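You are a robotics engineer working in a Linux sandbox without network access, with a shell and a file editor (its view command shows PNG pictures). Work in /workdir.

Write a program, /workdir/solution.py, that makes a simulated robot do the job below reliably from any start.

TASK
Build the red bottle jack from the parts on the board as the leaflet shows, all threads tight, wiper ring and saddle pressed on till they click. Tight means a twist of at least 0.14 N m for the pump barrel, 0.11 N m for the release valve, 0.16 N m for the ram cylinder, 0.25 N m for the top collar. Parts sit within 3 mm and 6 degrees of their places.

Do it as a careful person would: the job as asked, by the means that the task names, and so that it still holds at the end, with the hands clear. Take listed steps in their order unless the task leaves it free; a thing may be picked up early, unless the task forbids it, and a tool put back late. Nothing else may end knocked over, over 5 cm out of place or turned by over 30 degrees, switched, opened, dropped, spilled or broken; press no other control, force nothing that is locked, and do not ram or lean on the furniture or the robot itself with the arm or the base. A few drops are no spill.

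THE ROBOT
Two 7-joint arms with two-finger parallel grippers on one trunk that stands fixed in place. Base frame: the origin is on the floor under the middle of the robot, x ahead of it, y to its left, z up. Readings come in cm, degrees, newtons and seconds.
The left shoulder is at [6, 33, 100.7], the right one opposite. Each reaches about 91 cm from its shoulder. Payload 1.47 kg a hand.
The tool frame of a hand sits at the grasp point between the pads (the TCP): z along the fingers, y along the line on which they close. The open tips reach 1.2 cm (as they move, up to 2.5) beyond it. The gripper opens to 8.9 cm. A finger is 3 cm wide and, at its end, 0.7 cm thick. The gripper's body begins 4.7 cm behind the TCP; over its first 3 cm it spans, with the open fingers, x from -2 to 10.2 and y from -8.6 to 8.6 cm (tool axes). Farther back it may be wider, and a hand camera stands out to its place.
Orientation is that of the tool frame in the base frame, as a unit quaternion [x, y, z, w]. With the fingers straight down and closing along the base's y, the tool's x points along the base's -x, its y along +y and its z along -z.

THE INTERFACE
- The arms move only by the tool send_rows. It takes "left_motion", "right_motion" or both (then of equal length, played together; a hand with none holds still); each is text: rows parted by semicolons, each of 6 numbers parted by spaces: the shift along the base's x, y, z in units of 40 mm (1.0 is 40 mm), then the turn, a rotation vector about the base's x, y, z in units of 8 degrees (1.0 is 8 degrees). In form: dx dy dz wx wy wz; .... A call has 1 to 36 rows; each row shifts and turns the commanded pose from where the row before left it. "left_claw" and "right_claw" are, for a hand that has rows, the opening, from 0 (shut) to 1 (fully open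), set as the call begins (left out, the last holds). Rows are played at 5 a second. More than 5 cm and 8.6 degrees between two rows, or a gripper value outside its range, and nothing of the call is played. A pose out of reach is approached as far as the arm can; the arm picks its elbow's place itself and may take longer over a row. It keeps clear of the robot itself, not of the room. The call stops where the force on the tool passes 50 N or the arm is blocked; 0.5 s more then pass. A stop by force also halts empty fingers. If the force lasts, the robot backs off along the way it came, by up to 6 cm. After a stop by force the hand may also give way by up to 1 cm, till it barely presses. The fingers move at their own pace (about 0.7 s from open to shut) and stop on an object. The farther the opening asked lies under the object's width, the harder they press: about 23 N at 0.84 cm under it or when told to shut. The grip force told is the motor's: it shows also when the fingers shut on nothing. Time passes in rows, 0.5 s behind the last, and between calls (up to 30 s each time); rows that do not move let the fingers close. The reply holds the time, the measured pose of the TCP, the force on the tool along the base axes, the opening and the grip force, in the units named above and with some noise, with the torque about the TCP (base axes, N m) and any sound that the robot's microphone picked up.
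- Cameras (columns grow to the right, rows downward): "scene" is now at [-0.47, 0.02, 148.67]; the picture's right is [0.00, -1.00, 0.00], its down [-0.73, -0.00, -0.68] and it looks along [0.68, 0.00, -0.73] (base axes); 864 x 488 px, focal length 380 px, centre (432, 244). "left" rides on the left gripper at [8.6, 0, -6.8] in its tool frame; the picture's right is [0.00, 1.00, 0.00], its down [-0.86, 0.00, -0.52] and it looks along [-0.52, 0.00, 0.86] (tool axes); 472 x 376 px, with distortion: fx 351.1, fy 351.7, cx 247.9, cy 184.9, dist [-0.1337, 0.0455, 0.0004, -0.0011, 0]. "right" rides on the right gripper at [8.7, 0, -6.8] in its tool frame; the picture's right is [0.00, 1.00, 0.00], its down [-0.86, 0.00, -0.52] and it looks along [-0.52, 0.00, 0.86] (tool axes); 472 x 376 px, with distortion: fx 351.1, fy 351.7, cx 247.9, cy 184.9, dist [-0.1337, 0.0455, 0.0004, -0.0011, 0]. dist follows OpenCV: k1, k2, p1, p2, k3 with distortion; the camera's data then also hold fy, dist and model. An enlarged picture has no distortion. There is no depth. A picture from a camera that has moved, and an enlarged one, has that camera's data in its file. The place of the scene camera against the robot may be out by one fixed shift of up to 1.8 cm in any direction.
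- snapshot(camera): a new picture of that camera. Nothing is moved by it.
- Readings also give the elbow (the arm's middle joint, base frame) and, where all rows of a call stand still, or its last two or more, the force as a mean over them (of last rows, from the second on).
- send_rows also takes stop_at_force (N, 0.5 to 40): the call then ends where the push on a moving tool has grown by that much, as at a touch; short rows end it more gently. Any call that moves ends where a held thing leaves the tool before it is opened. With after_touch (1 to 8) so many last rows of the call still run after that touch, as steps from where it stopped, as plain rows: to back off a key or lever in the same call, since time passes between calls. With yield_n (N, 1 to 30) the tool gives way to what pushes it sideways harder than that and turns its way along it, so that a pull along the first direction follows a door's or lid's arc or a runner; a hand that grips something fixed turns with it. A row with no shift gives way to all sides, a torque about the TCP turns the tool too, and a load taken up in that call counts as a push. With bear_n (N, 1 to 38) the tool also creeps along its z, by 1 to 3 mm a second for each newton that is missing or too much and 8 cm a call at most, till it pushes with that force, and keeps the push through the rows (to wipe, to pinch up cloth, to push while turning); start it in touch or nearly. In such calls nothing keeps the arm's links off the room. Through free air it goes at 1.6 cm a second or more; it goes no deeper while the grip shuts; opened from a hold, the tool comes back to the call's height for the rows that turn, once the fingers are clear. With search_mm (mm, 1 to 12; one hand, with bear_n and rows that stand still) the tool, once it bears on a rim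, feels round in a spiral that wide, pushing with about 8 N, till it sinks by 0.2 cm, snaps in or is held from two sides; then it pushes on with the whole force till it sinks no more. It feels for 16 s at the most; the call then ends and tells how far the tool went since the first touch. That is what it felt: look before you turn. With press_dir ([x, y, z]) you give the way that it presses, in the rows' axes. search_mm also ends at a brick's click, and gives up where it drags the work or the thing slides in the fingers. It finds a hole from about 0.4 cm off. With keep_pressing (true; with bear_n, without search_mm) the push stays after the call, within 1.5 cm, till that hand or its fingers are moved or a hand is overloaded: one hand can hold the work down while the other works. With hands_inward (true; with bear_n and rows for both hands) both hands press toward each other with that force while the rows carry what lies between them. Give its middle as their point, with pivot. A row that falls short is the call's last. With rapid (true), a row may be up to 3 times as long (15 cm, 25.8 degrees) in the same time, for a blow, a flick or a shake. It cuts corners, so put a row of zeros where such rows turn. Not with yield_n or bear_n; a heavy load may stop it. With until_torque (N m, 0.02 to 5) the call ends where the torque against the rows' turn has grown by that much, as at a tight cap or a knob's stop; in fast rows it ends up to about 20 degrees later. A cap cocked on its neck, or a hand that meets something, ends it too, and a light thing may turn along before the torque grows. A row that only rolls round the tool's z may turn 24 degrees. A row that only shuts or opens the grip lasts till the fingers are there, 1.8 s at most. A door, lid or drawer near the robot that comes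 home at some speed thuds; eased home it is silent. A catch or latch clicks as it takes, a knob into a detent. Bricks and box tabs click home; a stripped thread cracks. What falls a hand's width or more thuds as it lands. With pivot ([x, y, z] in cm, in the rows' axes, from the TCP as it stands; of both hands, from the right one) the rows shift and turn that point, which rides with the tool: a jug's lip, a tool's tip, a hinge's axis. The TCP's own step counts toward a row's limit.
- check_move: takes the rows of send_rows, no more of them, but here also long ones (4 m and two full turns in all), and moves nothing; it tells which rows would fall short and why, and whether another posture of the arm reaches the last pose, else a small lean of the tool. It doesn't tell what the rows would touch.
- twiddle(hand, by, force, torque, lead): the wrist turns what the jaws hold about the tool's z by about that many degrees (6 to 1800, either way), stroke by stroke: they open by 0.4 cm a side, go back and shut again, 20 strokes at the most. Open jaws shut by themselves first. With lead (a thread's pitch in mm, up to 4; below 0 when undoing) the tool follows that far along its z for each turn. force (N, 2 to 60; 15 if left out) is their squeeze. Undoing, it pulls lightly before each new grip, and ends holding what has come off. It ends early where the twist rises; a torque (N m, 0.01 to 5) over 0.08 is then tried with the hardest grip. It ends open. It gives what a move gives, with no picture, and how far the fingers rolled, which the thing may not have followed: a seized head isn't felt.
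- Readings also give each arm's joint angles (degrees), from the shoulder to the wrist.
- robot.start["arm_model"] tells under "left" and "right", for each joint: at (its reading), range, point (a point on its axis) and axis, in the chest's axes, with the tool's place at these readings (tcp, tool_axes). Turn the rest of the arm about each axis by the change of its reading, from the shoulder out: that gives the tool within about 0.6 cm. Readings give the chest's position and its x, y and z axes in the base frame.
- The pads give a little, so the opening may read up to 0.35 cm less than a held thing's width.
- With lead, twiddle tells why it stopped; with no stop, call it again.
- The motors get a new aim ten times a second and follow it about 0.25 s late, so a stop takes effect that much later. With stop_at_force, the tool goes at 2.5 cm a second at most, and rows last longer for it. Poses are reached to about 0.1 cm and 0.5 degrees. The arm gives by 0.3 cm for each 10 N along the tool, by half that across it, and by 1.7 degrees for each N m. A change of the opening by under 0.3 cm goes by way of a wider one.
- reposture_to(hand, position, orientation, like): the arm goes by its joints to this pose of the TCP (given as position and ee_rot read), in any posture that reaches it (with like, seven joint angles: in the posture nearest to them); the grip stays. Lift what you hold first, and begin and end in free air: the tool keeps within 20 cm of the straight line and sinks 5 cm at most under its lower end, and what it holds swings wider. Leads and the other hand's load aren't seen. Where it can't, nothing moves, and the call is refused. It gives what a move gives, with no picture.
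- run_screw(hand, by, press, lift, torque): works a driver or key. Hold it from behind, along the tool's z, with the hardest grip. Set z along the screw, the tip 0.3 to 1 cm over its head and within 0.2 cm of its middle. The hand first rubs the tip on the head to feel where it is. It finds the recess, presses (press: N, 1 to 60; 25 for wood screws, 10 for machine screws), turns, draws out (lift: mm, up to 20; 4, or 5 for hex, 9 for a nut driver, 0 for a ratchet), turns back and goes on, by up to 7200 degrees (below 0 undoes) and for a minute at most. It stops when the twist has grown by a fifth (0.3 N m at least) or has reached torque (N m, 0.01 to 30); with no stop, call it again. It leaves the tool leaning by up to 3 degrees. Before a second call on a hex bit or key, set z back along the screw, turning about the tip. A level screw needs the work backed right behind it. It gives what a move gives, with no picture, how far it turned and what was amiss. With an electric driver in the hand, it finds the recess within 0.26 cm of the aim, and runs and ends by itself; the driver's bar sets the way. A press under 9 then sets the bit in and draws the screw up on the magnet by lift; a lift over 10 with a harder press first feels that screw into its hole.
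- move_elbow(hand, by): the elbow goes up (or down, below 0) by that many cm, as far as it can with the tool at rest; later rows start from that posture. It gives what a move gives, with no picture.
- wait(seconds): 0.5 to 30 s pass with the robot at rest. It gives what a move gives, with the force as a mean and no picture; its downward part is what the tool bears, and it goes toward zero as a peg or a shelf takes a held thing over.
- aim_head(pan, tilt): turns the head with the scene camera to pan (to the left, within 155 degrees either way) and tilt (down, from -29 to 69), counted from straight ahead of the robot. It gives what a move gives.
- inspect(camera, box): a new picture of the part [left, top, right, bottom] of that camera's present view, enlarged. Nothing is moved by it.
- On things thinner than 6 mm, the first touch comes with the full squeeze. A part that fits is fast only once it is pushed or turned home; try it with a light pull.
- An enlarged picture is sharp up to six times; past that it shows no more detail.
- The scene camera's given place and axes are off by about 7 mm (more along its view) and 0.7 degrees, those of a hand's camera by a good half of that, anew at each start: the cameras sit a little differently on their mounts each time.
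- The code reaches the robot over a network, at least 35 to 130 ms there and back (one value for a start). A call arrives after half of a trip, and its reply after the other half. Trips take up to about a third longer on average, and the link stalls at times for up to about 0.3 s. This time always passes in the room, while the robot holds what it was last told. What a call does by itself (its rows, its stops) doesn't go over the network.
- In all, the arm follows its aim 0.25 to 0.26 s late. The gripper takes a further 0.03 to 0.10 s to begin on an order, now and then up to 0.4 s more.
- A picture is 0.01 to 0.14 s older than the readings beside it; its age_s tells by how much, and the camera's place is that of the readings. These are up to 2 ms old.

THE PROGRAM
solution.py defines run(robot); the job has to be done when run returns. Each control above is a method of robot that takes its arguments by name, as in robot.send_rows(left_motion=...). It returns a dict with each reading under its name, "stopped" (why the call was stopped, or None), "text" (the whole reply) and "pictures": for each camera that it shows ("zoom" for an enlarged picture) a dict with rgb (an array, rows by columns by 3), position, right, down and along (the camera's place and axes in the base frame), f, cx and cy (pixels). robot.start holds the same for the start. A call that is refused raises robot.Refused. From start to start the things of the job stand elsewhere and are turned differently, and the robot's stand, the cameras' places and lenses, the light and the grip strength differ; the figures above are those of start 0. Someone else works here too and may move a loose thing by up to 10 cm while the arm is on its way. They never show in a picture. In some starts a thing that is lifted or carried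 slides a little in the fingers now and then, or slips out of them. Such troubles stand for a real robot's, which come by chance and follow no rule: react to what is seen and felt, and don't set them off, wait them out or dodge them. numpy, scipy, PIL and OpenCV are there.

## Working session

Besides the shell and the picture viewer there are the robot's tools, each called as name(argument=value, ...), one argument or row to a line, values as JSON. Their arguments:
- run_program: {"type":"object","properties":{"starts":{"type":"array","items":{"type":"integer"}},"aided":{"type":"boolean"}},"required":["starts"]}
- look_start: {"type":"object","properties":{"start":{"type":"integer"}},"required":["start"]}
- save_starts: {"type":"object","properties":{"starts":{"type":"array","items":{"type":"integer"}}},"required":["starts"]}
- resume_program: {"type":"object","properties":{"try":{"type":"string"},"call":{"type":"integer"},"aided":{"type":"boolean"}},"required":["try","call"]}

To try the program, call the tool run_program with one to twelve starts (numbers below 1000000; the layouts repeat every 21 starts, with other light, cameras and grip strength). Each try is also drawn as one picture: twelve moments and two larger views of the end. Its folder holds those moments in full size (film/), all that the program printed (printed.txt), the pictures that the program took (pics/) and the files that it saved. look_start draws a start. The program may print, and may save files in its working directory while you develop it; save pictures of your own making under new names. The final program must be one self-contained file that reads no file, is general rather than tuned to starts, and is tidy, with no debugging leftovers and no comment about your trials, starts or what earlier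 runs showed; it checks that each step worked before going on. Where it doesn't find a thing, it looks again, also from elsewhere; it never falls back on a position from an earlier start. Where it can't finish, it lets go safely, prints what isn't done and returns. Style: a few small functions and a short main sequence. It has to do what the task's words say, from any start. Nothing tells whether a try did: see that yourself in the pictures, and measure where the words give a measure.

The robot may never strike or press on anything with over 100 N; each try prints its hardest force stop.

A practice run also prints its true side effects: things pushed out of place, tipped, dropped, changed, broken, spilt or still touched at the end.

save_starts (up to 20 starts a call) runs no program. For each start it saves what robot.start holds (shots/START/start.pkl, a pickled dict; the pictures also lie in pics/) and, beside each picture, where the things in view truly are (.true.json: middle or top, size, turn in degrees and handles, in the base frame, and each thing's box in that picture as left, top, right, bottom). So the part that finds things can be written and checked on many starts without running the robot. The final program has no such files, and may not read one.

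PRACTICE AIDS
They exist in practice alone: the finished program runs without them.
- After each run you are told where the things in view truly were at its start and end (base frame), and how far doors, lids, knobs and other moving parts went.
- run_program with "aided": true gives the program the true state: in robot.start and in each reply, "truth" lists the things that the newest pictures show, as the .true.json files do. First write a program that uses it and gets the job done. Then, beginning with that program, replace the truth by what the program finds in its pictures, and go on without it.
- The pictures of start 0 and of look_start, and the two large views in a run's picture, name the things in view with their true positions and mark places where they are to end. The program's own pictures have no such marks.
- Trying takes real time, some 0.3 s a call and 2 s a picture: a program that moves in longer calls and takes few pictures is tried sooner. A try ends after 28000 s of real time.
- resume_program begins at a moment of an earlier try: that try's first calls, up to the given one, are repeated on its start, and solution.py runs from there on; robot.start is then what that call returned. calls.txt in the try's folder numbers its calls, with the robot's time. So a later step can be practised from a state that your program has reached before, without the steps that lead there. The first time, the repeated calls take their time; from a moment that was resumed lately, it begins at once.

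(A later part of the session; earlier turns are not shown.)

```bash
cd /workdir/dev; cat src/d_view.py src/e_fit.py src/f_find.py
```

```text
# ---------------------------------------------------------------- pictures

def sample(image, pixels):
    """The image's values at pixel coordinates (..., 2), interpolated."""
    flat = pixels.reshape(-1, 2).astype('f4')
    padded = np.resize(flat, (-(-max(len(flat), 1) // 1024), 1024, 2))
    values = cv2.remap(image, padded, None, cv2.INTER_LINEAR, borderMode=cv2.BORDER_REPLICATE)
    return values.reshape((-1,) + image.shape[2:])[:len(flat)].reshape(pixels.shape[:-1] + image.shape[2:])


class View:
    """A picture without lens distortion, and the pose of the camera that took it."""

    def __init__(self, camera, picture):
        self.camera = camera
        self.focal = np.array([picture['f'], picture.get('fy', picture['f'])])
        self.centre = np.array([picture['cx'], picture['cy']]) - 0.5
        self.rgb = np.ascontiguousarray(picture['rgb'])
        self.matrix = np.vstack([np.c_[np.diag(self.focal), self.centre], UP])
        if 'dist' in picture:
            self.rgb = cv2.undistort(self.rgb, self.matrix, np.array(picture['dist'], float))
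        self.given = np.eye(4)
        self.given[:3] = np.transpose([picture[key] for key in ('right', 'down', 'along', 'position')])
        self.pose = self.given
        self.blockers, self.board_colour = [], None

    @cached_property
    def tones(self):
        """Brightness and two colour differences, weighted so that a shadow counts less than a change of colour."""
        mix = np.array([[0.3, 0.4, 0.3], [1.5, -1.5, 0], [1, 1, -2]], 'f4')
        return cv2.GaussianBlur(self.rgb.astype('f4') @ mix.T, (0, 0), 0.7)

    @cached_property
    def colours(self):
        return colour_layers(self)

    @cached_property
    def unblocked(self):
        mask = np.ones(self.rgb.shape[:2], 'u1')
        for solid in self.blockers:
            corners = carry(solid.pose, np.transpose(grid(*[(-1, 1)] * 3)) * (solid.size + 0.15))
            if ((corners - self.eye) @ self.pose[:3, 2]).min() > 1:
                cv2.fillConvexPoly(mask, cv2.convexHull(self.pixels(corners).astype('i4')), 0)
        return mask

    def shows(self, points, others=()):
        inside = (np.abs(self.pixels(points) / self.rgb.shape[1::-1] - 0.5) < 0.485).all(1)
        solids = [*others, *self.blockers]
        if solids and inside.any():
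            middle = points.mean(0)
            way = unit(self.eye - middle)
            aside = length(np.cross([solid.pose[:3, 3] for solid in solids] - middle, way)) - length(points - middle).max()
            near = itertools.compress(solids, aside < length(np.array([solid.size for solid in solids])))
            inside[inside] = ~hidden(near, points[inside] + 0.25 * way, self.eye, 0.1)
        return inside

    @property
    def eye(self):
        return self.pose[:3, 3]

    def pixels(self, points):
        local = (points - self.eye) @ self.pose[:3, :3]
        return local[..., :2] / np.maximum(local[..., 2:], 0.1) * self.focal + self.centre

    def local_rays(self, pixels):
        flat = (pixels - self.centre) / self.focal
        return unit(np.concatenate([flat, np.ones_like(flat[..., :1])], -1))

    def rays(self, pixels):
        return self.local_rays(pixels) @ self.pose[:3, :3].T


def find_board(view):
    """The board's rough pose from one picture: a red base with a grey ring, on a yellow board."""
    red, green, blue = np.moveaxis(np.log(view.rgb.astype('f4') + 12), -1, 0)
    is_red = (red - green > 0.55) & (green - blue < 0.3)
    yellow = np.clip((green - blue - 0.22) * 6, -1, 1) * (red - green < 0.45)
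    maps = cv2.GaussianBlur(np.dstack([is_red * 2 - 1, yellow]).astype('f4'), (0, 0), 1.2)
    x, y = grid(np.arange(-17.25, 10), np.arange(-31.5, 32))
    on_base, by_base = (abs(x) < 3.5) & (abs(y) < 6.6), (abs(x) < 6.5) & (abs(y) < 9.5)
    on_ring, on_board = abs(np.hypot(x, y) - 1.95) < 0.4, (abs(x + 3.5) < 10) & (abs(y) < 28)
    points = np.c_[x, y, 2.0 * on_base + 1.3 * on_ring]
    weights = np.c_[np.where(on_base & ~on_ring, 4, -2 * by_base), np.where(on_board, 1, -1.5) * ~by_base]

    def poses(ray, depth, yaw):
        return shift(*np.moveaxis(view.eye + np.multiply.outer(depth, ray) - 2 * UP, -1, 0)) @ turn(z=yaw)

    def score(pose):
        return (sample(maps, view.pixels(carry(pose, points))) * weights).sum((-1, -2)) / np.abs(weights).sum()

    _, _, stats, middles = cv2.connectedComponentsWithStats(is_red.astype('u1'))
    guesses = []
    for area, middle in zip(stats[1:, cv2.CC_STAT_AREA], middles[1:]):
        depth = view.focal[0] * np.sqrt(75 / area)
        if 40 < depth < 180:
            guesses.extend(poses(view.rays(middle), *grid(depth * np.arange(0.7, 1.4, 0.06), np.arange(0, 360, 7.5))))
    if not guesses:
        return None
    best = guesses[np.argmax([score(pose) for pose in guesses])]
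    found = optimize.minimize(lambda v: -score(best @ shift(*v[:3]) @ turn(z=v[3])), np.zeros(4), method='Nelder-Mead',
                              options={'initial_simplex': 2 * np.eye(5, 4)})
    trace('board score', -found.fun)  # DEV
    return best @ shift(*found.x[:3]) @ turn(z=found.x[3]) if -found.fun > 0.3 else None


def calibrate(views):
    """How each camera truly sits on its mount: the rays to features seen twice have to meet."""
    sift = cv2.SIFT_create(nfeatures=1200, contrastThreshold=0.015, enable_precise_upscale=True)
    found = [sift.detectAndCompute(cv2.cvtColor(view.rgb, cv2.COLOR_RGB2GRAY), None) for view in views]
    rays = [view.local_rays(cv2.KeyPoint_convert(points)) for view, (points, _) in zip(views, found)]
    matches = [(i, j, rays[i][best.queryIdx], rays[j][best.trainIdx])
               for i, j in itertools.combinations(range(len(views)), 2) if length(views[i].eye - views[j].eye) > 3
               for best, second in cv2.BFMatcher().knnMatch(found[i][1], found[j][1], k=2)
               if best.distance < 0.75 * second.distance]
    first, second, first_rays, second_rays = map(np.array, zip(*matches))
    cameras, which = np.unique([view.camera for view in views], return_inverse=True)
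    poses = np.array([view.pose for view in views])

    def mounts(values):
        values = values.reshape(-1, 6).T
        return shift(*values[:3]) @ turn(*values[3:])

    def misses(values, chosen=slice(None)):
        true = poses @ mounts(values)[which]
        one, two = true[first[chosen]], true[second[chosen]]
        a = np.einsum('nij,nj->ni', one[:, :3, :3], first_rays[chosen])
        b = np.einsum('nij,nj->ni', two[:, :3, :3], second_rays[chosen])
        between, normal = two[:, :3, 3] - one[:, :3, 3], np.cross(a, b)
        miss = (between * normal).sum(1) / np.hypot(length(np.cross(between, a)), length(np.cross(between, b)))
        depth = (np.cross(between, b) * normal).sum(1) / (length(normal) ** 2 + 1e-12)
        return 350 * miss, one[:, 2, 3] + depth * a[:, 2]

    values = np.zeros(6 * len(cameras))
    for limit in (16, 6, 2, 1):
        miss, height = misses(values)
        good = (np.abs(miss) < limit) & (np.abs(height - 4) < 13)
        values = optimize.least_squares(lambda v: np.r_[misses(v, good)[0], np.tile(0.05 * v, 60)], values,
                                        loss='cauchy', f_scale=limit / 4).x
    trace('calibration', good.sum(), len(good), misses(values, good)[0].std(), values)  # DEV
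    return dict(zip(cameras, mounts(values)))


# ---------------------------------------------------------------- fitting shapes to pictures

LEVEL, UPRIGHT = np.eye(6)[[0, 1, 5]], np.eye(6)[[0, 1, 2, 5]]


def visible_edges(pieces, pose, view, others, spacing):
    """Points of a shape's outline that a view can show, and the way outward at each, in the shape's frame."""
    eye = carry(inverse(pose), [view.eye])[0]
    points, outward = map(np.vstack, zip(*[piece.outline(eye, spacing) for piece in pieces]))
    seen = ~hidden(pieces, points, eye)
    seen[seen] = view.shows(carry(pose, points[seen]), others)
    return points[seen], outward[seen]


def nearest_edges(view, points, outward, reach):
    """For each point of an outline, how far outward the picture has an edge, and how clear that is."""
    step = np.maximum(0.6 * length(points - view.eye)[:, None] / view.focal[0], reach / 5)
    middle = view.pixels(points)
    across = view.pixels(points + step * outward) - middle
    along = view.pixels(points + step * unit(np.cross(outward, points - view.eye))) - middle
    line = (middle[:, None] + np.arange(-13, 14)[:, None] * across[:, None]).astype('f4')
    tones = sum(sample(view.tones, line + side * along[:, None].astype('f4')) for side in (-1.5, 1.5))
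    slope = length(tones[:, 4:] + tones[:, 3:-1] - tones[:, 1:-3] - tones[:, :-4]) / (tones[..., :1].mean(1) + 40)
    before, here, after = slope[:, :-2], slope[:, 1:-1], slope[:, 2:]
    clear = (here > before) * (here >= after) * here ** 2 / (here * slope.max(1, keepdims=True) + 0.15 ** 2)
    best = np.arange(len(points)), (clear * np.exp(-np.arange(-10, 11) ** 2 / 50)).argmax(1)
    between = (after[best] - before[best]) / (4 * here[best] - 2 * before[best] - 2 * after[best] + 1e-9)
    return (best[1] - 10 + between.clip(-1, 1)) * step[:, 0], clear[best]


def fit(pieces, pose, views, others, reaches, spacing, freedom=np.eye(6), doubt=6.0):
    """Move a shape from a guess till its outline lies on the pictures' edges; gives (the share that does, the pose).

    Each round looks for edges within one of the reaches. The rows of freedom are the twists it may use.
    The share counts a length `doubt` of outline as missed, so that a glimpse proves little."""
    centre = [np.mean([piece.pose[:3, 3] for piece in pieces], axis=0)]
    for count, reach in enumerate(reaches):
        if count % 3 == 0:
            edges = [(view, *visible_edges(pieces, pose, view, others, spacing)) for view in views]
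        placed = [(view, carry(pose, points), outward @ pose[:3, :3].T) for view, points, outward in edges if len(points)]
        if not placed:
            return 0.0, pose
        points, outward, offset, clear = map(np.concatenate, zip(*[(*edge[1:], *nearest_edges(*edge, reach)) for edge in placed]))
        middle = carry(pose, centre)[0]
        effect, change = np.c_[outward, np.cross(points - middle, outward)] @ freedom.T, np.zeros(len(freedom))
        for scale in (2, 1, 0.5, 0.4):
            weight = clear / (1 + ((offset - effect @ change) / (scale * reach)) ** 2) ** 2
            change = np.linalg.solve(effect.T * weight @ effect + 0.2 * np.eye(len(change)), effect.T * weight @ offset)
        twist = change @ freedom
        pose = shift(*middle + twist[:3]) @ turn(*np.degrees(twist[3:])) @ shift(*-middle) @ pose
    fit.last = carry(inverse(pose), points), outward @ pose[:3, :3], offset - effect @ change, clear  # DEV
    return np.sum(clear * np.exp(-0.5 * ((offset - effect @ change) / (0.8 * reach)) ** 2)) / (len(points) + doubt / spacing), pose


# ---------------------------------------------------------------- finding things

COLOURS = ('red', 'blue', 'yellow', 'steel', 'black')
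FIELD = np.array([[-21.0, -42.0, BENCH], [27.0, 42.0, 15.0]])
CELL = 0.3
GROUND = np.dstack(np.meshgrid(*[np.arange(low, high - 0.01, CELL) for low, high in FIELD.T[:2]], [0], indexing='ij'))


def ramp(values, low, high):
    return np.clip((values - low) / (high - low), 0, 1)


def colour_layers(view):
    """How well each pixel fits each of the parts' colours, judged against the board's own colour."""
    red, green, blue = np.moveaxis(np.log(cv2.GaussianBlur(view.rgb.astype('f4'), (0, 0), 1) + 12) - view.board_colour, -1, 0)
    reddish, yellowish, light = red - green, green - blue, (red + green) / 2
    is_blue = ramp(red - blue, -0.65, -0.85)
    grey = ramp(red - blue, 0, -0.5) * (1 - is_blue)
    layers = [ramp(reddish, 0.22, 0.45), is_blue, ramp(red - blue, 0.06, 0.2) * (yellowish > 0), grey, grey * ramp(light, 0, -0.9)]
    return (255 * np.dstack(layers)).astype('u1')


def sweep(views, pictures, heights, cell):
    """For each height, the sum of the views' pictures as they fall on that level of the field."""
    rows, columns, _ = np.rint(np.ptp(FIELD, axis=0) / cell).astype(int)
    pictures = [picture * view.unblocked[..., None] for view, picture in zip(views, pictures)]
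    for z in heights:
        level = np.array([[0, cell, FIELD[0, 0]], [cell, 0, FIELD[0, 1]], [0, 0, z], [0, 0, 1]])
        yield sum(cv2.warpPerspective(picture, view.matrix @ inverse(view.pose)[:3] @ level, (columns, rows),
                                      flags=cv2.INTER_LINEAR | cv2.WARP_INVERSE_MAP).astype('f4', copy=False)
                  for view, picture in zip(views, pictures))


def colour_volume(views):
    """For each colour and each point of the field, the share of the views that show that colour there."""
    pictures = (np.dstack([view.colours, view.unblocked]) for view in views)
    levels = sweep(views, pictures, np.arange(*FIELD[:, 2], CELL), CELL)
    return np.stack([np.moveaxis(level[..., :-1] / (level[..., -1:] + 0.3), -1, 0).astype('u1') for level in levels], axis=1)


def fine_detail(view):
    """A picture's pattern at the scale of a few mm, evened out in strength, and its power."""
    scale = view.focal[0] / length(view.eye)
    smooth = cv2.GaussianBlur(np.log(view.rgb.astype('f4') + 12), (0, 0), 0.08 * scale)
    detail = smooth - cv2.GaussianBlur(smooth, (0, 0), 0.3 * scale)
    detail /= np.sqrt(cv2.GaussianBlur(length(detail) ** 2, (0, 0), 0.3 * scale) + 0.02 ** 2)[..., None]
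    return np.dstack([detail, length(detail) ** 2])


def relief(views):
    """The height of each cell of the field: the level at which the views' fine detail agrees best."""
    heights, agreement = np.arange(BENCH, 6, 0.2), []
    for level in sweep(views, map(fine_detail, views), heights, CELL / 2):
        joint, own = (cv2.GaussianBlur(power, (0, 0), 2)[::2, ::2] for power in (length(level[..., :3]) ** 2, level[..., 3]))
        agreement.append((joint - own) / (own + 1))
    return ndimage.median_filter(np.where(np.max(agreement, 0) > 1.2, heights[np.argmax(agreement, 0)], BENCH), 5)


def resting_places(fixtures):
    """The heights on which a part may rest, each with the cells of the field where it can."""
    x, y, _ = np.moveaxis(GROUND, -1, 0)
    free = (x > BENCH_EDGE) & (x < 22) & (np.abs(y) < 40) & (distance(fixtures + BASE, GROUND + 0.1 * UP) > 0.3)
    beyond = np.abs(BOARD.local(GROUND))[..., :2] - BOARD.half[:2]
    beyond = beyond.max(-1)
    return [(BENCH, free & (beyond > 0)), (0, free & (beyond < 1.5)),
            (1.2, free & (distance(HOLDERS, GROUND + UP) < 1.8)), (2, distance(BASE, GROUND + UP) < 0)]


def likely_poses(part, volume, places, tilt, headings):
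    """The poses of one tilt at which the part's shape matches a lump of its colours, as (score, pose)."""
    size = np.max([piece.size for piece in part.pieces], axis=0) * [1, 1, 0] + 0.7
    points = np.random.default_rng(0).uniform(-size, size + part.height * UP, (4000, 3))
    gaps = np.array([piece.distance(points, hollow=piece.bore > part.height) for piece in part.pieces])
    inside, around = np.flatnonzero(gaps.min(0) < -0.08)[:40], np.flatnonzero(np.abs(gaps.min(0) - 0.45) < 0.2)[:80]
    colours = np.array([COLOURS.index(piece.colour) for piece in part.pieces])[gaps.argmin(0)]
    rows, columns, margin = *volume.shape[2:], int(8.5 / CELL)
    padded = {colour: np.pad(volume[colour], ((0, 20), (margin, margin), (margin, margin)), 'edge') for colour in set(colours)}

    def mean(pose, chosen):
        both = carry(pose, np.vstack([points[chosen], points[chosen] * [-1, -1, 1]]))
        cells = np.rint((both - BENCH * UP) / CELL).astype(int) + [margin, margin, 0]
        above = [padded[colour][z, x:x + rows, y:y + columns] for colour, (x, y, z) in zip(np.tile(colours[chosen], 2), cells) if z > 0]
        return sum(above, np.zeros((rows, columns), 'u2')) / (255 * len(above))

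    found = []
    for turned in turn(z=np.arange(headings) * 360 / headings + 90) @ turn(y=tilt) @ shift(0, 0, -part.height / 2):
        for floor, area in places:
            pose = raised(turned, floor - carry(turned, points[gaps.min(0) < 0])[:, 2].min())
            match = (mean(pose, inside) - 0.95 * mean(pose, around)) * area
            peaks = (match == cv2.dilate(match, np.ones((7, 7)))) & (match > 0.25 * match.max())
            order = np.argsort(-match[peaks])[:12]
            found += zip(match[peaks][order], shift(*GROUND[peaks][order].T) @ pose)
    return found


def colour_contrast(part, pose, views, others):
    """How much better the part's colours fit just inside its outline than just outside."""
    steps = [np.zeros(1)]
    for view in views:
        points, outward = visible_edges(part.pieces, pose, view, others, 0.4)
        eye = carry(inverse(pose), [view.eye])[0]
        if len(points):
            colour = np.array([COLOURS.index(piece.colour) for piece in part.pieces])[
                np.argmin([piece.distance(points - 0.15 * outward) for piece in part.pieces], axis=0)]
            inner, outer = (sample(view.colours, view.pixels(carry(pose, points + step * outward))) / 255 for step in (-0.18, 0.3))
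            against_air = ~hidden(part.pieces, points + 0.3 * outward + 9 * unit(points - eye), eye)
            steps.append((inner - outer)[np.arange(len(points)), colour][against_air])
    return np.concatenate(steps).mean()


def square(part, pose):
    """The nearest pose in which the part stands upright or lies level."""
    lean, middle = lean_to(pose[:3, 2]), part.middle(pose)
    return shift(*middle) @ turn(*unit(lean) * 90 * np.rint(length(lean) / 90) - lean) @ shift(*-middle) @ pose


def match(part, guess, views, others, reaches, freedom=np.eye(6), doubt=6.0):
    """Fit a part from a guess; gives (a score in which edges and colours count, the pose)."""
    share, pose = fit(part.pieces, guess, views, others, reaches, part.spacing, freedom, doubt)
    return share + min(colour_contrast(part, pose, views, others), 0.5), pose


def refine(part, guess, views, others):
    """Match a part at rest: it has to touch something, and most likely stands upright or lies level."""
    score, pose = match(part, guess, views, others, (0.5, 0.4, 0.3, 0.2, 0.15, 0.1))
    squared_score, squared = match(part, square(part, pose), views, others, (0.2, 0.15, 0.1), UPRIGHT)
    score, pose = best([(score, pose), (squared_score + 0.05, squared)])
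    gap = distance(others, carry(pose, part.skin)).min()
    return score - 0.5 * ramp(abs(gap) if length(pose[:2, 3] - (0, part.y)) > 0.5 else gap, 0.15, 0.7), pose


def right_way_round(part, pose, former):
    """Of a reversible part: it points as it formerly did, or stands on its foot, or has toppled away from the board."""
    axis, away = pose[:3, 2], np.diff(BOARD.distance(carry(pose, part.ends)))[0] / part.height
    evidence = (0 if former is None else axis @ former[:3, 2]) + 0.5 * axis[2] + 0.2 * away
    return part.reversed(pose) if part.reversible and evidence < 0 else pose


def dropped(part, pose, others):
    """The pose moved up or down a little, till the part just rests on something."""
    lifts = np.arange(-1.5, 0.5, 0.05)
    gaps = distance(others, carry(raised(pose, lifts), part.skin)).min(1)
    return raised(pose, lifts[np.argmax(gaps > -0.04)]) if gaps.max() > -0.04 else pose


def alike(part, pose, other):
    return length(part.middle(pose) - part.middle(other)) < 1 and angle_between(pose[:3, 2], other[:3, 2]) < 35


def distinct(part, matches):
    """The poses of (score, pose) matches, best first, without those that repeat a better one."""
    kept = []
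    for _, pose in sorted(matches, key=lambda match: -match[0]):
        if not any(alike(part, pose, other) for other in kept):
            kept.append(pose)
            yield pose


def search(part, views, volume, places, others):
    """The best matches of a resting part in the views, as (score, pose)."""
    guesses, rough = [part.holder] * (part.holder is not None), []
    for tilt, headings, count in ((0, 1, 8), (180, 1, 3), (25, 8, 3), (55, 12, 4), (88, 16 + 2 * int(part.height), 8)):
        poses = distinct(part, likely_poses(part, volume, places, tilt, headings))
        guesses += itertools.islice((pose for pose in poses if distance(others, part.middle(pose)) > 0.2), count)
    for guess in guesses:
        useful = [view for view in views if view.shows(part.middle(guess)[None], others)[0]][:10]
        share, pose = fit(part.pieces, dropped(part, guess, others), useful, (), (0.6, 0.4, 0.2), 1.5 * part.spacing, LEVEL)
        rough.append((share + min(colour_contrast(part, pose, useful, ()), 0.5), pose))
    return [refine(part, pose, views, others) for pose in itertools.islice(distinct(part, rough), 6)]
```

```bash
cd /workdir/dev; cat src/g_site.py src/h_plan.py
```

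```text
# ---------------------------------------------------------------- the workplace

class Site:
    """The robot at the bench, and all that it has seen there."""

    def __init__(self, robot):
        self.robot = robot
        self.arms = [Arm(robot, 'left'), Arm(robot, 'right')]
        self.from_robot = self.base = np.eye(4)
        self.mounts, self.board_colours = {}, {}
        self.finders = {camera: View(camera, picture) for camera, picture in robot.start['pictures'].items()}
        self.lenses = {arm.name: inverse(arm.pose) @ self.finders[arm.name].given for arm in self.arms}
        self.leaflet = [ROOM_FOR_LEAFLET]
        self.poses, self.turned, self.fitted, self.shunned = {}, {}, [], []
        self.clutter = np.full((2, 2, 2), 9.0)

    def reframe(self, origin, views=()):
        """Count all poses from a new origin."""
        change = inverse(origin)
        for member in (self, *self.arms):
            member.from_robot = change @ member.from_robot
        for view in views:
            view.pose, view.blockers = change @ view.pose, [solid.at(change) for solid in view.blockers]

    def seat(self, part, height):
        """A part's pose over its seat. A wing that is put in like this ends up along the base when it is tight."""
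        return self.base @ shift(0, part.y, height) @ turn(z=86)

    def is_over_seat(self, part, pose):
        return length((pose - self.seat(part, 0))[:2, 3]) < 0.35 and angle_between(pose[:3, 2], UP) < 6

    def is_engaged(self, part, pose):
        """Whether a threaded part is so far in that it only needs turning."""
        return bool(part.twist) and self.is_over_seat(part, pose) and pose[2, 3] < part.heights.free + 0.35

    def solids(self, without=None):
        parts = [solid for part, pose in self.poses.items() if part is not without for solid in part.solids(pose)]
        return [BENCH_TOP, BOARD, *VICE, *self.leaflet, *HOLDERS, *[solid.at(self.base) for solid in BASE], *parts]

    def clearance(self, centres, radii, arm, without, far):
        """The free room round spheres that ride with an arm: up to the known things, and up to the loose clutter."""
        solids = self.solids(without) + [BACK_OF_BENCH] + [solid.grown(3) for solid in self.other(arm).solids()]
        room = np.empty(centres.shape[:-1])
        for chosen, radius in ((radii < 1.2, 1.2), (radii >= 1.2, 7.2)):
            room[:, chosen] = distance(solids, centres[:, chosen], radius + far)
        cells = np.moveaxis((centres - FIELD[0]) / CELL, -1, 0)
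        return room - radii, ndimage.map_coordinates(self.clutter, cells, order=0, cval=9.0) - radii

    def other(self, arm):
        return self.arms[arm is self.arms[0]]

    def snapshot(self, camera):
        return self.view(camera, self.robot.snapshot(camera=camera))

    def view(self, camera, reply):
        view = View(camera, *reply['pictures'].values())
        view.pose = self.from_robot @ view.given @ self.mounts.get(camera, np.eye(4))
        view.blockers = [solid for arm in self.arms for solid in arm.solids() if solid.distance(view.eye) > 1]
        view.board_colour = self.board_colours.get(camera)
        return view

    def close_ups(self, points, cameras=('scene', 'left', 'right'), margin=1.5):
        """Enlarged pictures of some points, by each camera that has them in view."""
        self.finders['scene'].pose = self.from_robot @ self.finders['scene'].given
        for arm in self.arms:
            self.finders[arm.name].pose = arm.pose @ self.lenses[arm.name]
        views = []
        for finder in map(self.finders.get, cameras):
            pixels, size = finder.pixels(points), finder.rgb.shape[1::-1]
            border = margin * finder.focal[0] / length(points.mean(0) - finder.eye) + 8
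            box = np.clip([pixels.min(0) - border, pixels.max(0) + border], 0, size).astype(int)
            if finder.shows(points).mean() > 0.1:
                views.append(self.view(finder.camera, self.robot.inspect(camera=finder.camera, box=box.ravel().tolist())))
        return views

    def map_clutter(self, views):
        """Note how far each point is from the unknown things that lie round the board."""
        heights = relief(views)
        known = distance([solid for solid in self.solids() if solid is not BENCH_TOP], GROUND + heights[..., None] * UP) < 0.9
        known |= (BOARD.distance(GROUND.reshape(-1, 3)).reshape(heights.shape) < 0.5) | (GROUND[..., 0] < BENCH_EDGE + 1)
        heights = ndimage.grey_opening(np.where(known, BENCH, heights), 3)
        filled = (heights[..., None] > np.arange(*FIELD[:, 2], CELL)) & (heights[..., None] > BENCH + 0.3)
        self.clutter = CELL * (ndimage.distance_transform_edt(~filled) - ndimage.distance_transform_edt(filled))
        self.heights = heights  # DEV


# ---------------------------------------------------------------- planning

PLAY = 0.9
SPIN = 15
SPINS = turn(z=np.arange(0, 360, SPIN))
DETOUR, BLOCKED = 3.0, 1e4
ABOVE_ALL = 17.0
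ON_PAD = np.array([(-1.25, 0.25), (-1.05, 0.45), (-0.65, 0.25), (0, 0.25), (0.65, 0.25),
                   (1.25, 0.15), (1.25, 0.35), (1.25, 0.7), (1.25, 1.3)])
Move = namedtuple('Move', 'cost part arm grip width start goal final')


def pinches(part, frame, half, width, pitches):
    """Tool poses that close along a frame's y on a stretch of its z, with their width and a cost for how little they hold."""
    tip, balls = tip_reach(width), hand_balls(width)
    depths = [depth for depth in (0.35, 0.55, 0.8, 1.2, 1.8, 2.6, 4, 6, 8) if 0.25 * half < depth < 2 * half]
    side, pitch, spot, depth = grid((-1, 1), pitches, range(len(ON_PAD)), depths)
    poses = shift(0, 0, half - depth) @ turn(y=side * pitch) @ FINGERS_DOWN @ shift(-side * ON_PAD[spot, 0], 0, ON_PAD[spot, 1] - tip)
    x, _, z = np.moveaxis(carry(inverse(poses), np.outer(np.linspace(-half, half, 41), UP)), -1, 0)
    held = 2 * half * ramp(np.minimum(1.5 - np.abs(x), 2 - np.abs(z - tip + 2)), 0, 0.3).mean(1)
    room = distance(part.pieces, carry(frame @ poses, balls[:, :3]), 6.0) - balls[:, 3] + np.where(balls[:, 2] > -6, 0.02, -0.4)
    good = (held > 0.25) & (room.min(1) > 0)
    return frame @ poses[good], np.full(good.sum(), width), 0.8 / held[good] + 0.1 * np.abs(ON_PAD[spot[good], 0])


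@cache
def grips(part):
    """All pinches of a part: across its handle, or at a cost by the edges of its wing or by its two ends."""
    handle, pitches = part.handle, np.r_[0:60:10, 60:181:15, 80, 85]
    kinds = [pinches(part, handle.pose, handle.half[2], part.width, pitches)]
    if not part.round:
        kinds.append(pinches(part, handle.pose @ turn(z=90), handle.half[2], 2 * handle.size[0], pitches))
    if part.width < part.height < 7:
        kinds.append(pinches(part, shift(0, 0, part.height / 2) @ turn(x=90), 0.4, part.height, (0, 90)))
    poses, widths, loose = map(np.concatenate, zip(*kinds))
    return poses, widths, loose + 2 * (widths != part.width)


def crowding(site, arm, poses, balls, without=None, margin=0.0):
    """For each tool pose, a cost for how little room the arm has there. Only loose clutter may be brushed."""
    if len(poses) > 2000:
        return np.concatenate([crowding(site, arm, half, balls, without, margin) for half in np.array_split(poses, 2)])
    forearm = np.linspace(*arm.posture(poses)[:2], 6, axis=1)
    centres, radii = np.hstack([carry(poses, balls[:, :3]), forearm]), np.r_[balls[:, 3], [5.5] * 6]
    wanted = np.r_[0.15 + 0.045 * length(balls[:, [0, 2]] - [0, 2.5]), [2.0] * 6]
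    room, loose = site.clearance(centres, radii, arm, without, 1.8 + np.max(margin))
    tight = ((wanted + margin) / room.clip(1e-3)).max(1).clip(max=8)
    return np.where((room > 0.4 * wanted).all(1), tight ** 2 + tight + 7 * (wanted + 0.1 - loose).max(1).clip(0), BLOCKED)


def awkwardness(site, arm, part, width, poses, lift=3.0):
    """The cost of holding a part with the tool at each pose and lifting it; infinite where that can't be done."""
    lean, balls = angle_between(poses[..., :3, 2], -UP), hand_balls(width, PLAY)
    cost = np.where(lean < 105, (lean / 65) ** 2, np.inf)
    for some in (balls[:16:5], balls[16::9]):
        room = distance(site.solids(part), carry(poses[cost < np.inf], some[:, :3]), some[:, 3].max() + 0.1) - some[:, 3]
        cost[cost < np.inf] += np.where(room.min(1) > 0.05, 0, np.inf)
    for height in (0, lift):
        cost[cost < np.inf] += arm.strain(raised(poses[cost < np.inf], height)) / 2
    cost[cost < np.inf] += crowding(site, arm, poses[cost < np.inf], balls, part)
    for failed in site.shunned:
        cost += 5 * np.exp(-length((poses - failed)[..., 3]) / 1.5 - np.abs(poses - failed)[..., :3].max((-1, -2)) / 0.5)
    return np.where(cost < BLOCKED, cost, np.inf)


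def best_strokes(part, cost):
    """From a grip's cost at each spin: the cost of the best stroke through each, and how far it goes on and back."""
    on, back = (np.maximum.accumulate([np.roll(cost, way * step, -1) for step in range(15)]) for way in (1, -1))
    spans = [(a, b) for a in range(2, 15) for b in range(15 - a) if part.round or (a + b) * SPIN == 180]
    total = np.array([1.5 * np.maximum(on[a], back[b]) + 13 / (a + b) + 3 / a - 1.2 for a, b in spans])
    return total.min(0), SPIN * np.array(spans)[total.argmin(0)]


class Station:
    """A place for a part: for each arm and grip, the cost of holding it there and its pose with the best spin."""

    def __init__(self, site, part, pose, seat=False, wanted=True, drops=(0,)):
        self.site, self.part, self.seat = site, part, seat
        tools, widths, loose = grips(part)
        poses = np.vstack([raised(pose, drop) @ SPINS for drop in (part.drops if seat else drops)])
        lift = part.heights.clear + 0.6 - pose[2, 3] if seat else 3.0
        costs = np.full((len(site.arms), len(tools), len(poses)), np.inf)
        for arm, cost, useful in zip(site.arms, costs, np.broadcast_to(wanted, costs.shape[:2])):
            for width in set(widths):
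                chosen = useful & (widths == width)
                cost[chosen] = awkwardness(site, arm, part, width, poses @ tools[chosen, None], lift)
        if seat and part.twist:
            costs = best_strokes(part, costs)[0]
        costs += (2 if seat else 5) * (poses[:, 2, 3] - pose[2, 3])
        if not part.round:
            costs[..., SPIN * np.arange(len(poses)) % 180 > 0] = np.inf
        lever = np.abs(carry(tools, [UP])[:, 0, 2] - part.height / 2) * length(pose[:2, 2])
        self.cost, self.poses = costs.min(-1) + loose / 2 + (lever / 2.5) ** 2, poses[costs.argmin(-1)]

    def move_to(self, goal):
        total, (tools, widths, _) = self.cost + goal.cost, grips(self.part)
        arm, grip = np.unravel_index(total.argmin(), total.shape)
        return Move(total[arm, grip], self.part, self.site.arms[arm], tools[grip], widths[grip],
                    self.poses[arm, grip], goal.poses[arm, grip], goal.seat)


def rests(site, part):
    """Poses in which the part could be put down on free spots of the board, to be gripped anew."""
    around = [solid for solid in site.solids(part) if solid not in (BOARD, BENCH_TOP)]
    x, y = grid(np.arange(-10, 4.5), np.arange(-25, 26))
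    for turned in [np.eye(4), *turn(z=np.arange(0, 360, 45)) @ turn(x=90)]:
        turned = turned @ shift(0, 0, -part.height / 2)
        poses = shift(x, y, -carry(turned, part.skin)[:, 2].min()) @ turned
        from_edge = (BOARD.half - np.abs(BOARD.local(part.middle(poses))))[:, :2].min(1)
        room = np.minimum(distance(around, carry(poses, part.skin), 5.0).min(1), from_edge - part.width / 2)
        for quarter in range(-2, 2):
            here = room * (y // 14 == quarter)
            if here.max() > 0.9:
                yield poses[here.argmax()]


def easiest_rest(site, arm):
    """Where to put the held part down, with the grip as it is."""
    poses = np.reshape([rest @ SPINS for rest in rests(site, arm.part)], (-1, 4, 4))
    cost = awkwardness(site, arm, arm.part, arm.width, poses @ inverse(arm.held))
    if not np.isfinite(cost).any():
        raise Trouble(f'there is no room to put the {arm.part.name} down')
    return poses[cost.argmin()]


def way_to_seat(site, part, pose):
    """The cheapest way to bring a part to its seat, with up to two new grips, as (-cost, its first move)."""
    if site.is_engaged(part, pose):
        start = seat = Station(site, part, pose, seat=True)
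    else:
        start = Station(site, part, pose)
        seat = Station(site, part, site.seat(part, part.heights.seated if part.twist else part.heights.free), seat=True)
    direct = start.move_to(seat)
    options = [(-direct.cost, direct)]
    if direct.cost > start.cost.min() + seat.cost.min() + DETOUR + 1:
        wanted = (start.cost < start.cost.min() + 6) | (seat.cost < seat.cost.min() + 6)
        stations = [Station(site, part, rest, False, wanted, (0,) if rest[2, 2] > 0.5 else (0, 0.6)) for rest in rests(site, part)]
        last = [DETOUR + station.move_to(seat).cost for station in stations]
        for station, at_once in zip(stations, last):
            move = start.move_to(station)
            later = min(DETOUR + station.move_to(other).cost + cost for other, cost in zip(stations, last))
            options.append((-move.cost - min(at_once, later), move))
    way_to_seat.last = start.cost.min(), seat.cost.min(), direct.cost, -best(options)[0]  # DEV
    return best(options)


def ways_to_make_room(site, part):
    """Moves that set aside a loose neighbour of the part or of its seat, each with the cost of all that follows."""
    busy = np.array([part.middle(site.poses[part]), site.seat(part, 0)[:3, 3]])
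    for other, pose in site.poses.items():
        if other not in (part, *site.fitted) and length(busy - other.middle(pose)).min() < 6 + other.height:
            cleared = copy.copy(site)
            cleared.poses = {kept: site.poses[kept] for kept in site.poses if kept is not other}
            score, start = way_to_seat(cleared, part, site.poses[part])[0], Station(site, other, pose)
            for rest in rests(site, other):
                if abs(rest[2, 2] - pose[2, 2]) < 0.6 and length(busy - other.middle(rest)).min() > 7 + other.height:
                    move = start.move_to(Station(site, other, rest, wanted=start.cost < start.cost.min() + 3))
                    yield score - move.cost - DETOUR, move


def plan(site, part):
    """The next move toward fitting a part. If that is very awkward, room is made, or a plain part goes in end for end."""
    options = [way_to_seat(site, part, site.poses[part])]
    plan.last = way_to_seat.last  # DEV
    if best(options)[0] < -16:
        options += ways_to_make_room(site, part)
    if best(options)[0] < -30 and part.reversible and not part.twist:
        score, move = way_to_seat(site, part, part.reversed(site.poses[part]))
        options.append((score - 12, move))
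    score, move = best(options)
    if score == -np.inf:
        raise Trouble(f'there is no room to take the {part.name} and fit it')
    return move


def moving_balls(arm):
    """Spheres that cover a hand and its load."""
    load = carry(arm.held, arm.part.skin[::2]) if arm.part else np.zeros((0, 3))
    return np.vstack([hand_balls(round(arm.opening, 1)), np.c_[load, np.zeros(len(load))]])


def risks(site, arm, poses):
    """For each step of a way, a cost for what it passes closely and how it strains the arm. Only its ends need be tight."""
    steps = np.arange(1, len(poses))
    margin = np.minimum(0.6 * np.minimum(steps, steps[::-1] - 1), 2)[:, None]
    near = crowding(site, arm, poses[1:], moving_balls(arm), margin=margin)
    return (near - 1.2).clip(0) + 0.5 * arm.strain(poses[1:]).clip(max=60) + 0.1


def righted(pose, share):
    """The tool pose with a share of its lean taken away."""
    return shift(*pose[:3, 3]) @ turn(*-share * lean_to(-pose[:3, 2])) @ shift(*-pose[:3, 3]) @ pose


def route(site, arm, goal):
    """Poses from here to the goal: up as far as is needed, across, and down, or else round what is in the way."""
    def way(stops):
        poses = np.array([arm.pose, *arm.within_reach(arm.path([arm.pose, *stops, goal]))[1:-1], goal])
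        return -risks(site, arm, poses).sum(), stops, poses

    ends, dice = (arm.pose, goal), np.random.default_rng(0)
    heights = max(end[2, 3] for end in ends) + np.array([-40, -22, -15, -8, -3, 0, 2, 4, 7, 11, 16, 22])
    found = best(way([raised(end, max(0, height - end[2, 3])) for end in ends]) for height in heights)
    for attempt in range(300):
        if attempt > 2 * (-found[0] - 8):
            break
        stops, which = list(found[1]), attempt % 2
        if attempt % 4 < 2:
            stops[which] = shift(*dice.normal(0, 9, 2), dice.uniform(1, 25)) @ righted(ends[which], dice.uniform(-0.3, 1))
        else:
            stops[which] = shift(*dice.normal(0, 2, 3)) @ righted(stops[which], dice.normal(0, 0.2))
        found = best([found, way(stops)])
    if found[0] < -25: trace('  ROUTE', -found[0], attempt)  # DEV
    return found[2]


def travel(site, arm, goal, anyhow=False):
    """Go to a pose by the best route, warily where it runs low or close to something."""
    poses = route(site, arm, goal)
    risk = risks(site, arm, poses)
    if (risk.max() > BLOCKED / 2 and not anyhow) or not arm.can_follow(poses):
        raise Trouble(f'the {arm.name} arm finds no way to its goal')
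    low = carry(poses[1:], moving_balls(arm)[:, :3])[..., 2].min(1) < ABOVE_ALL
    rising = unit(np.diff(poses[:, :3, 3], axis=0))[:, 2] > 0.9
    arm.follow(poses, (low & ~rising) | (risk > 30))


def park(site, arm):
    """Take an empty hand to its parking pose, and untwist the arm if it has got into an odd posture."""
    goal = arm.parking_pose(np.zeros(3))
    try:
        travel(site, arm, goal, anyhow=True)
    except Trouble:
        trace('PARK TROUBLE', DEV['calls'])  # DEV
        arm.feel(arm.within_reach(raised(arm.pose, max(0, 32 - arm.pose[2, 3]))), 7, 0.5)
        arm.reposture(goal)
    if arm.parked_joints is None:
        arm.parked_joints = arm.reading('joint angles')
    if np.abs(arm.reading('joint angles') - arm.parked_joints).max() > 75:
        arm.reposture(goal)
    arm.rest(opening=OPEN)
```

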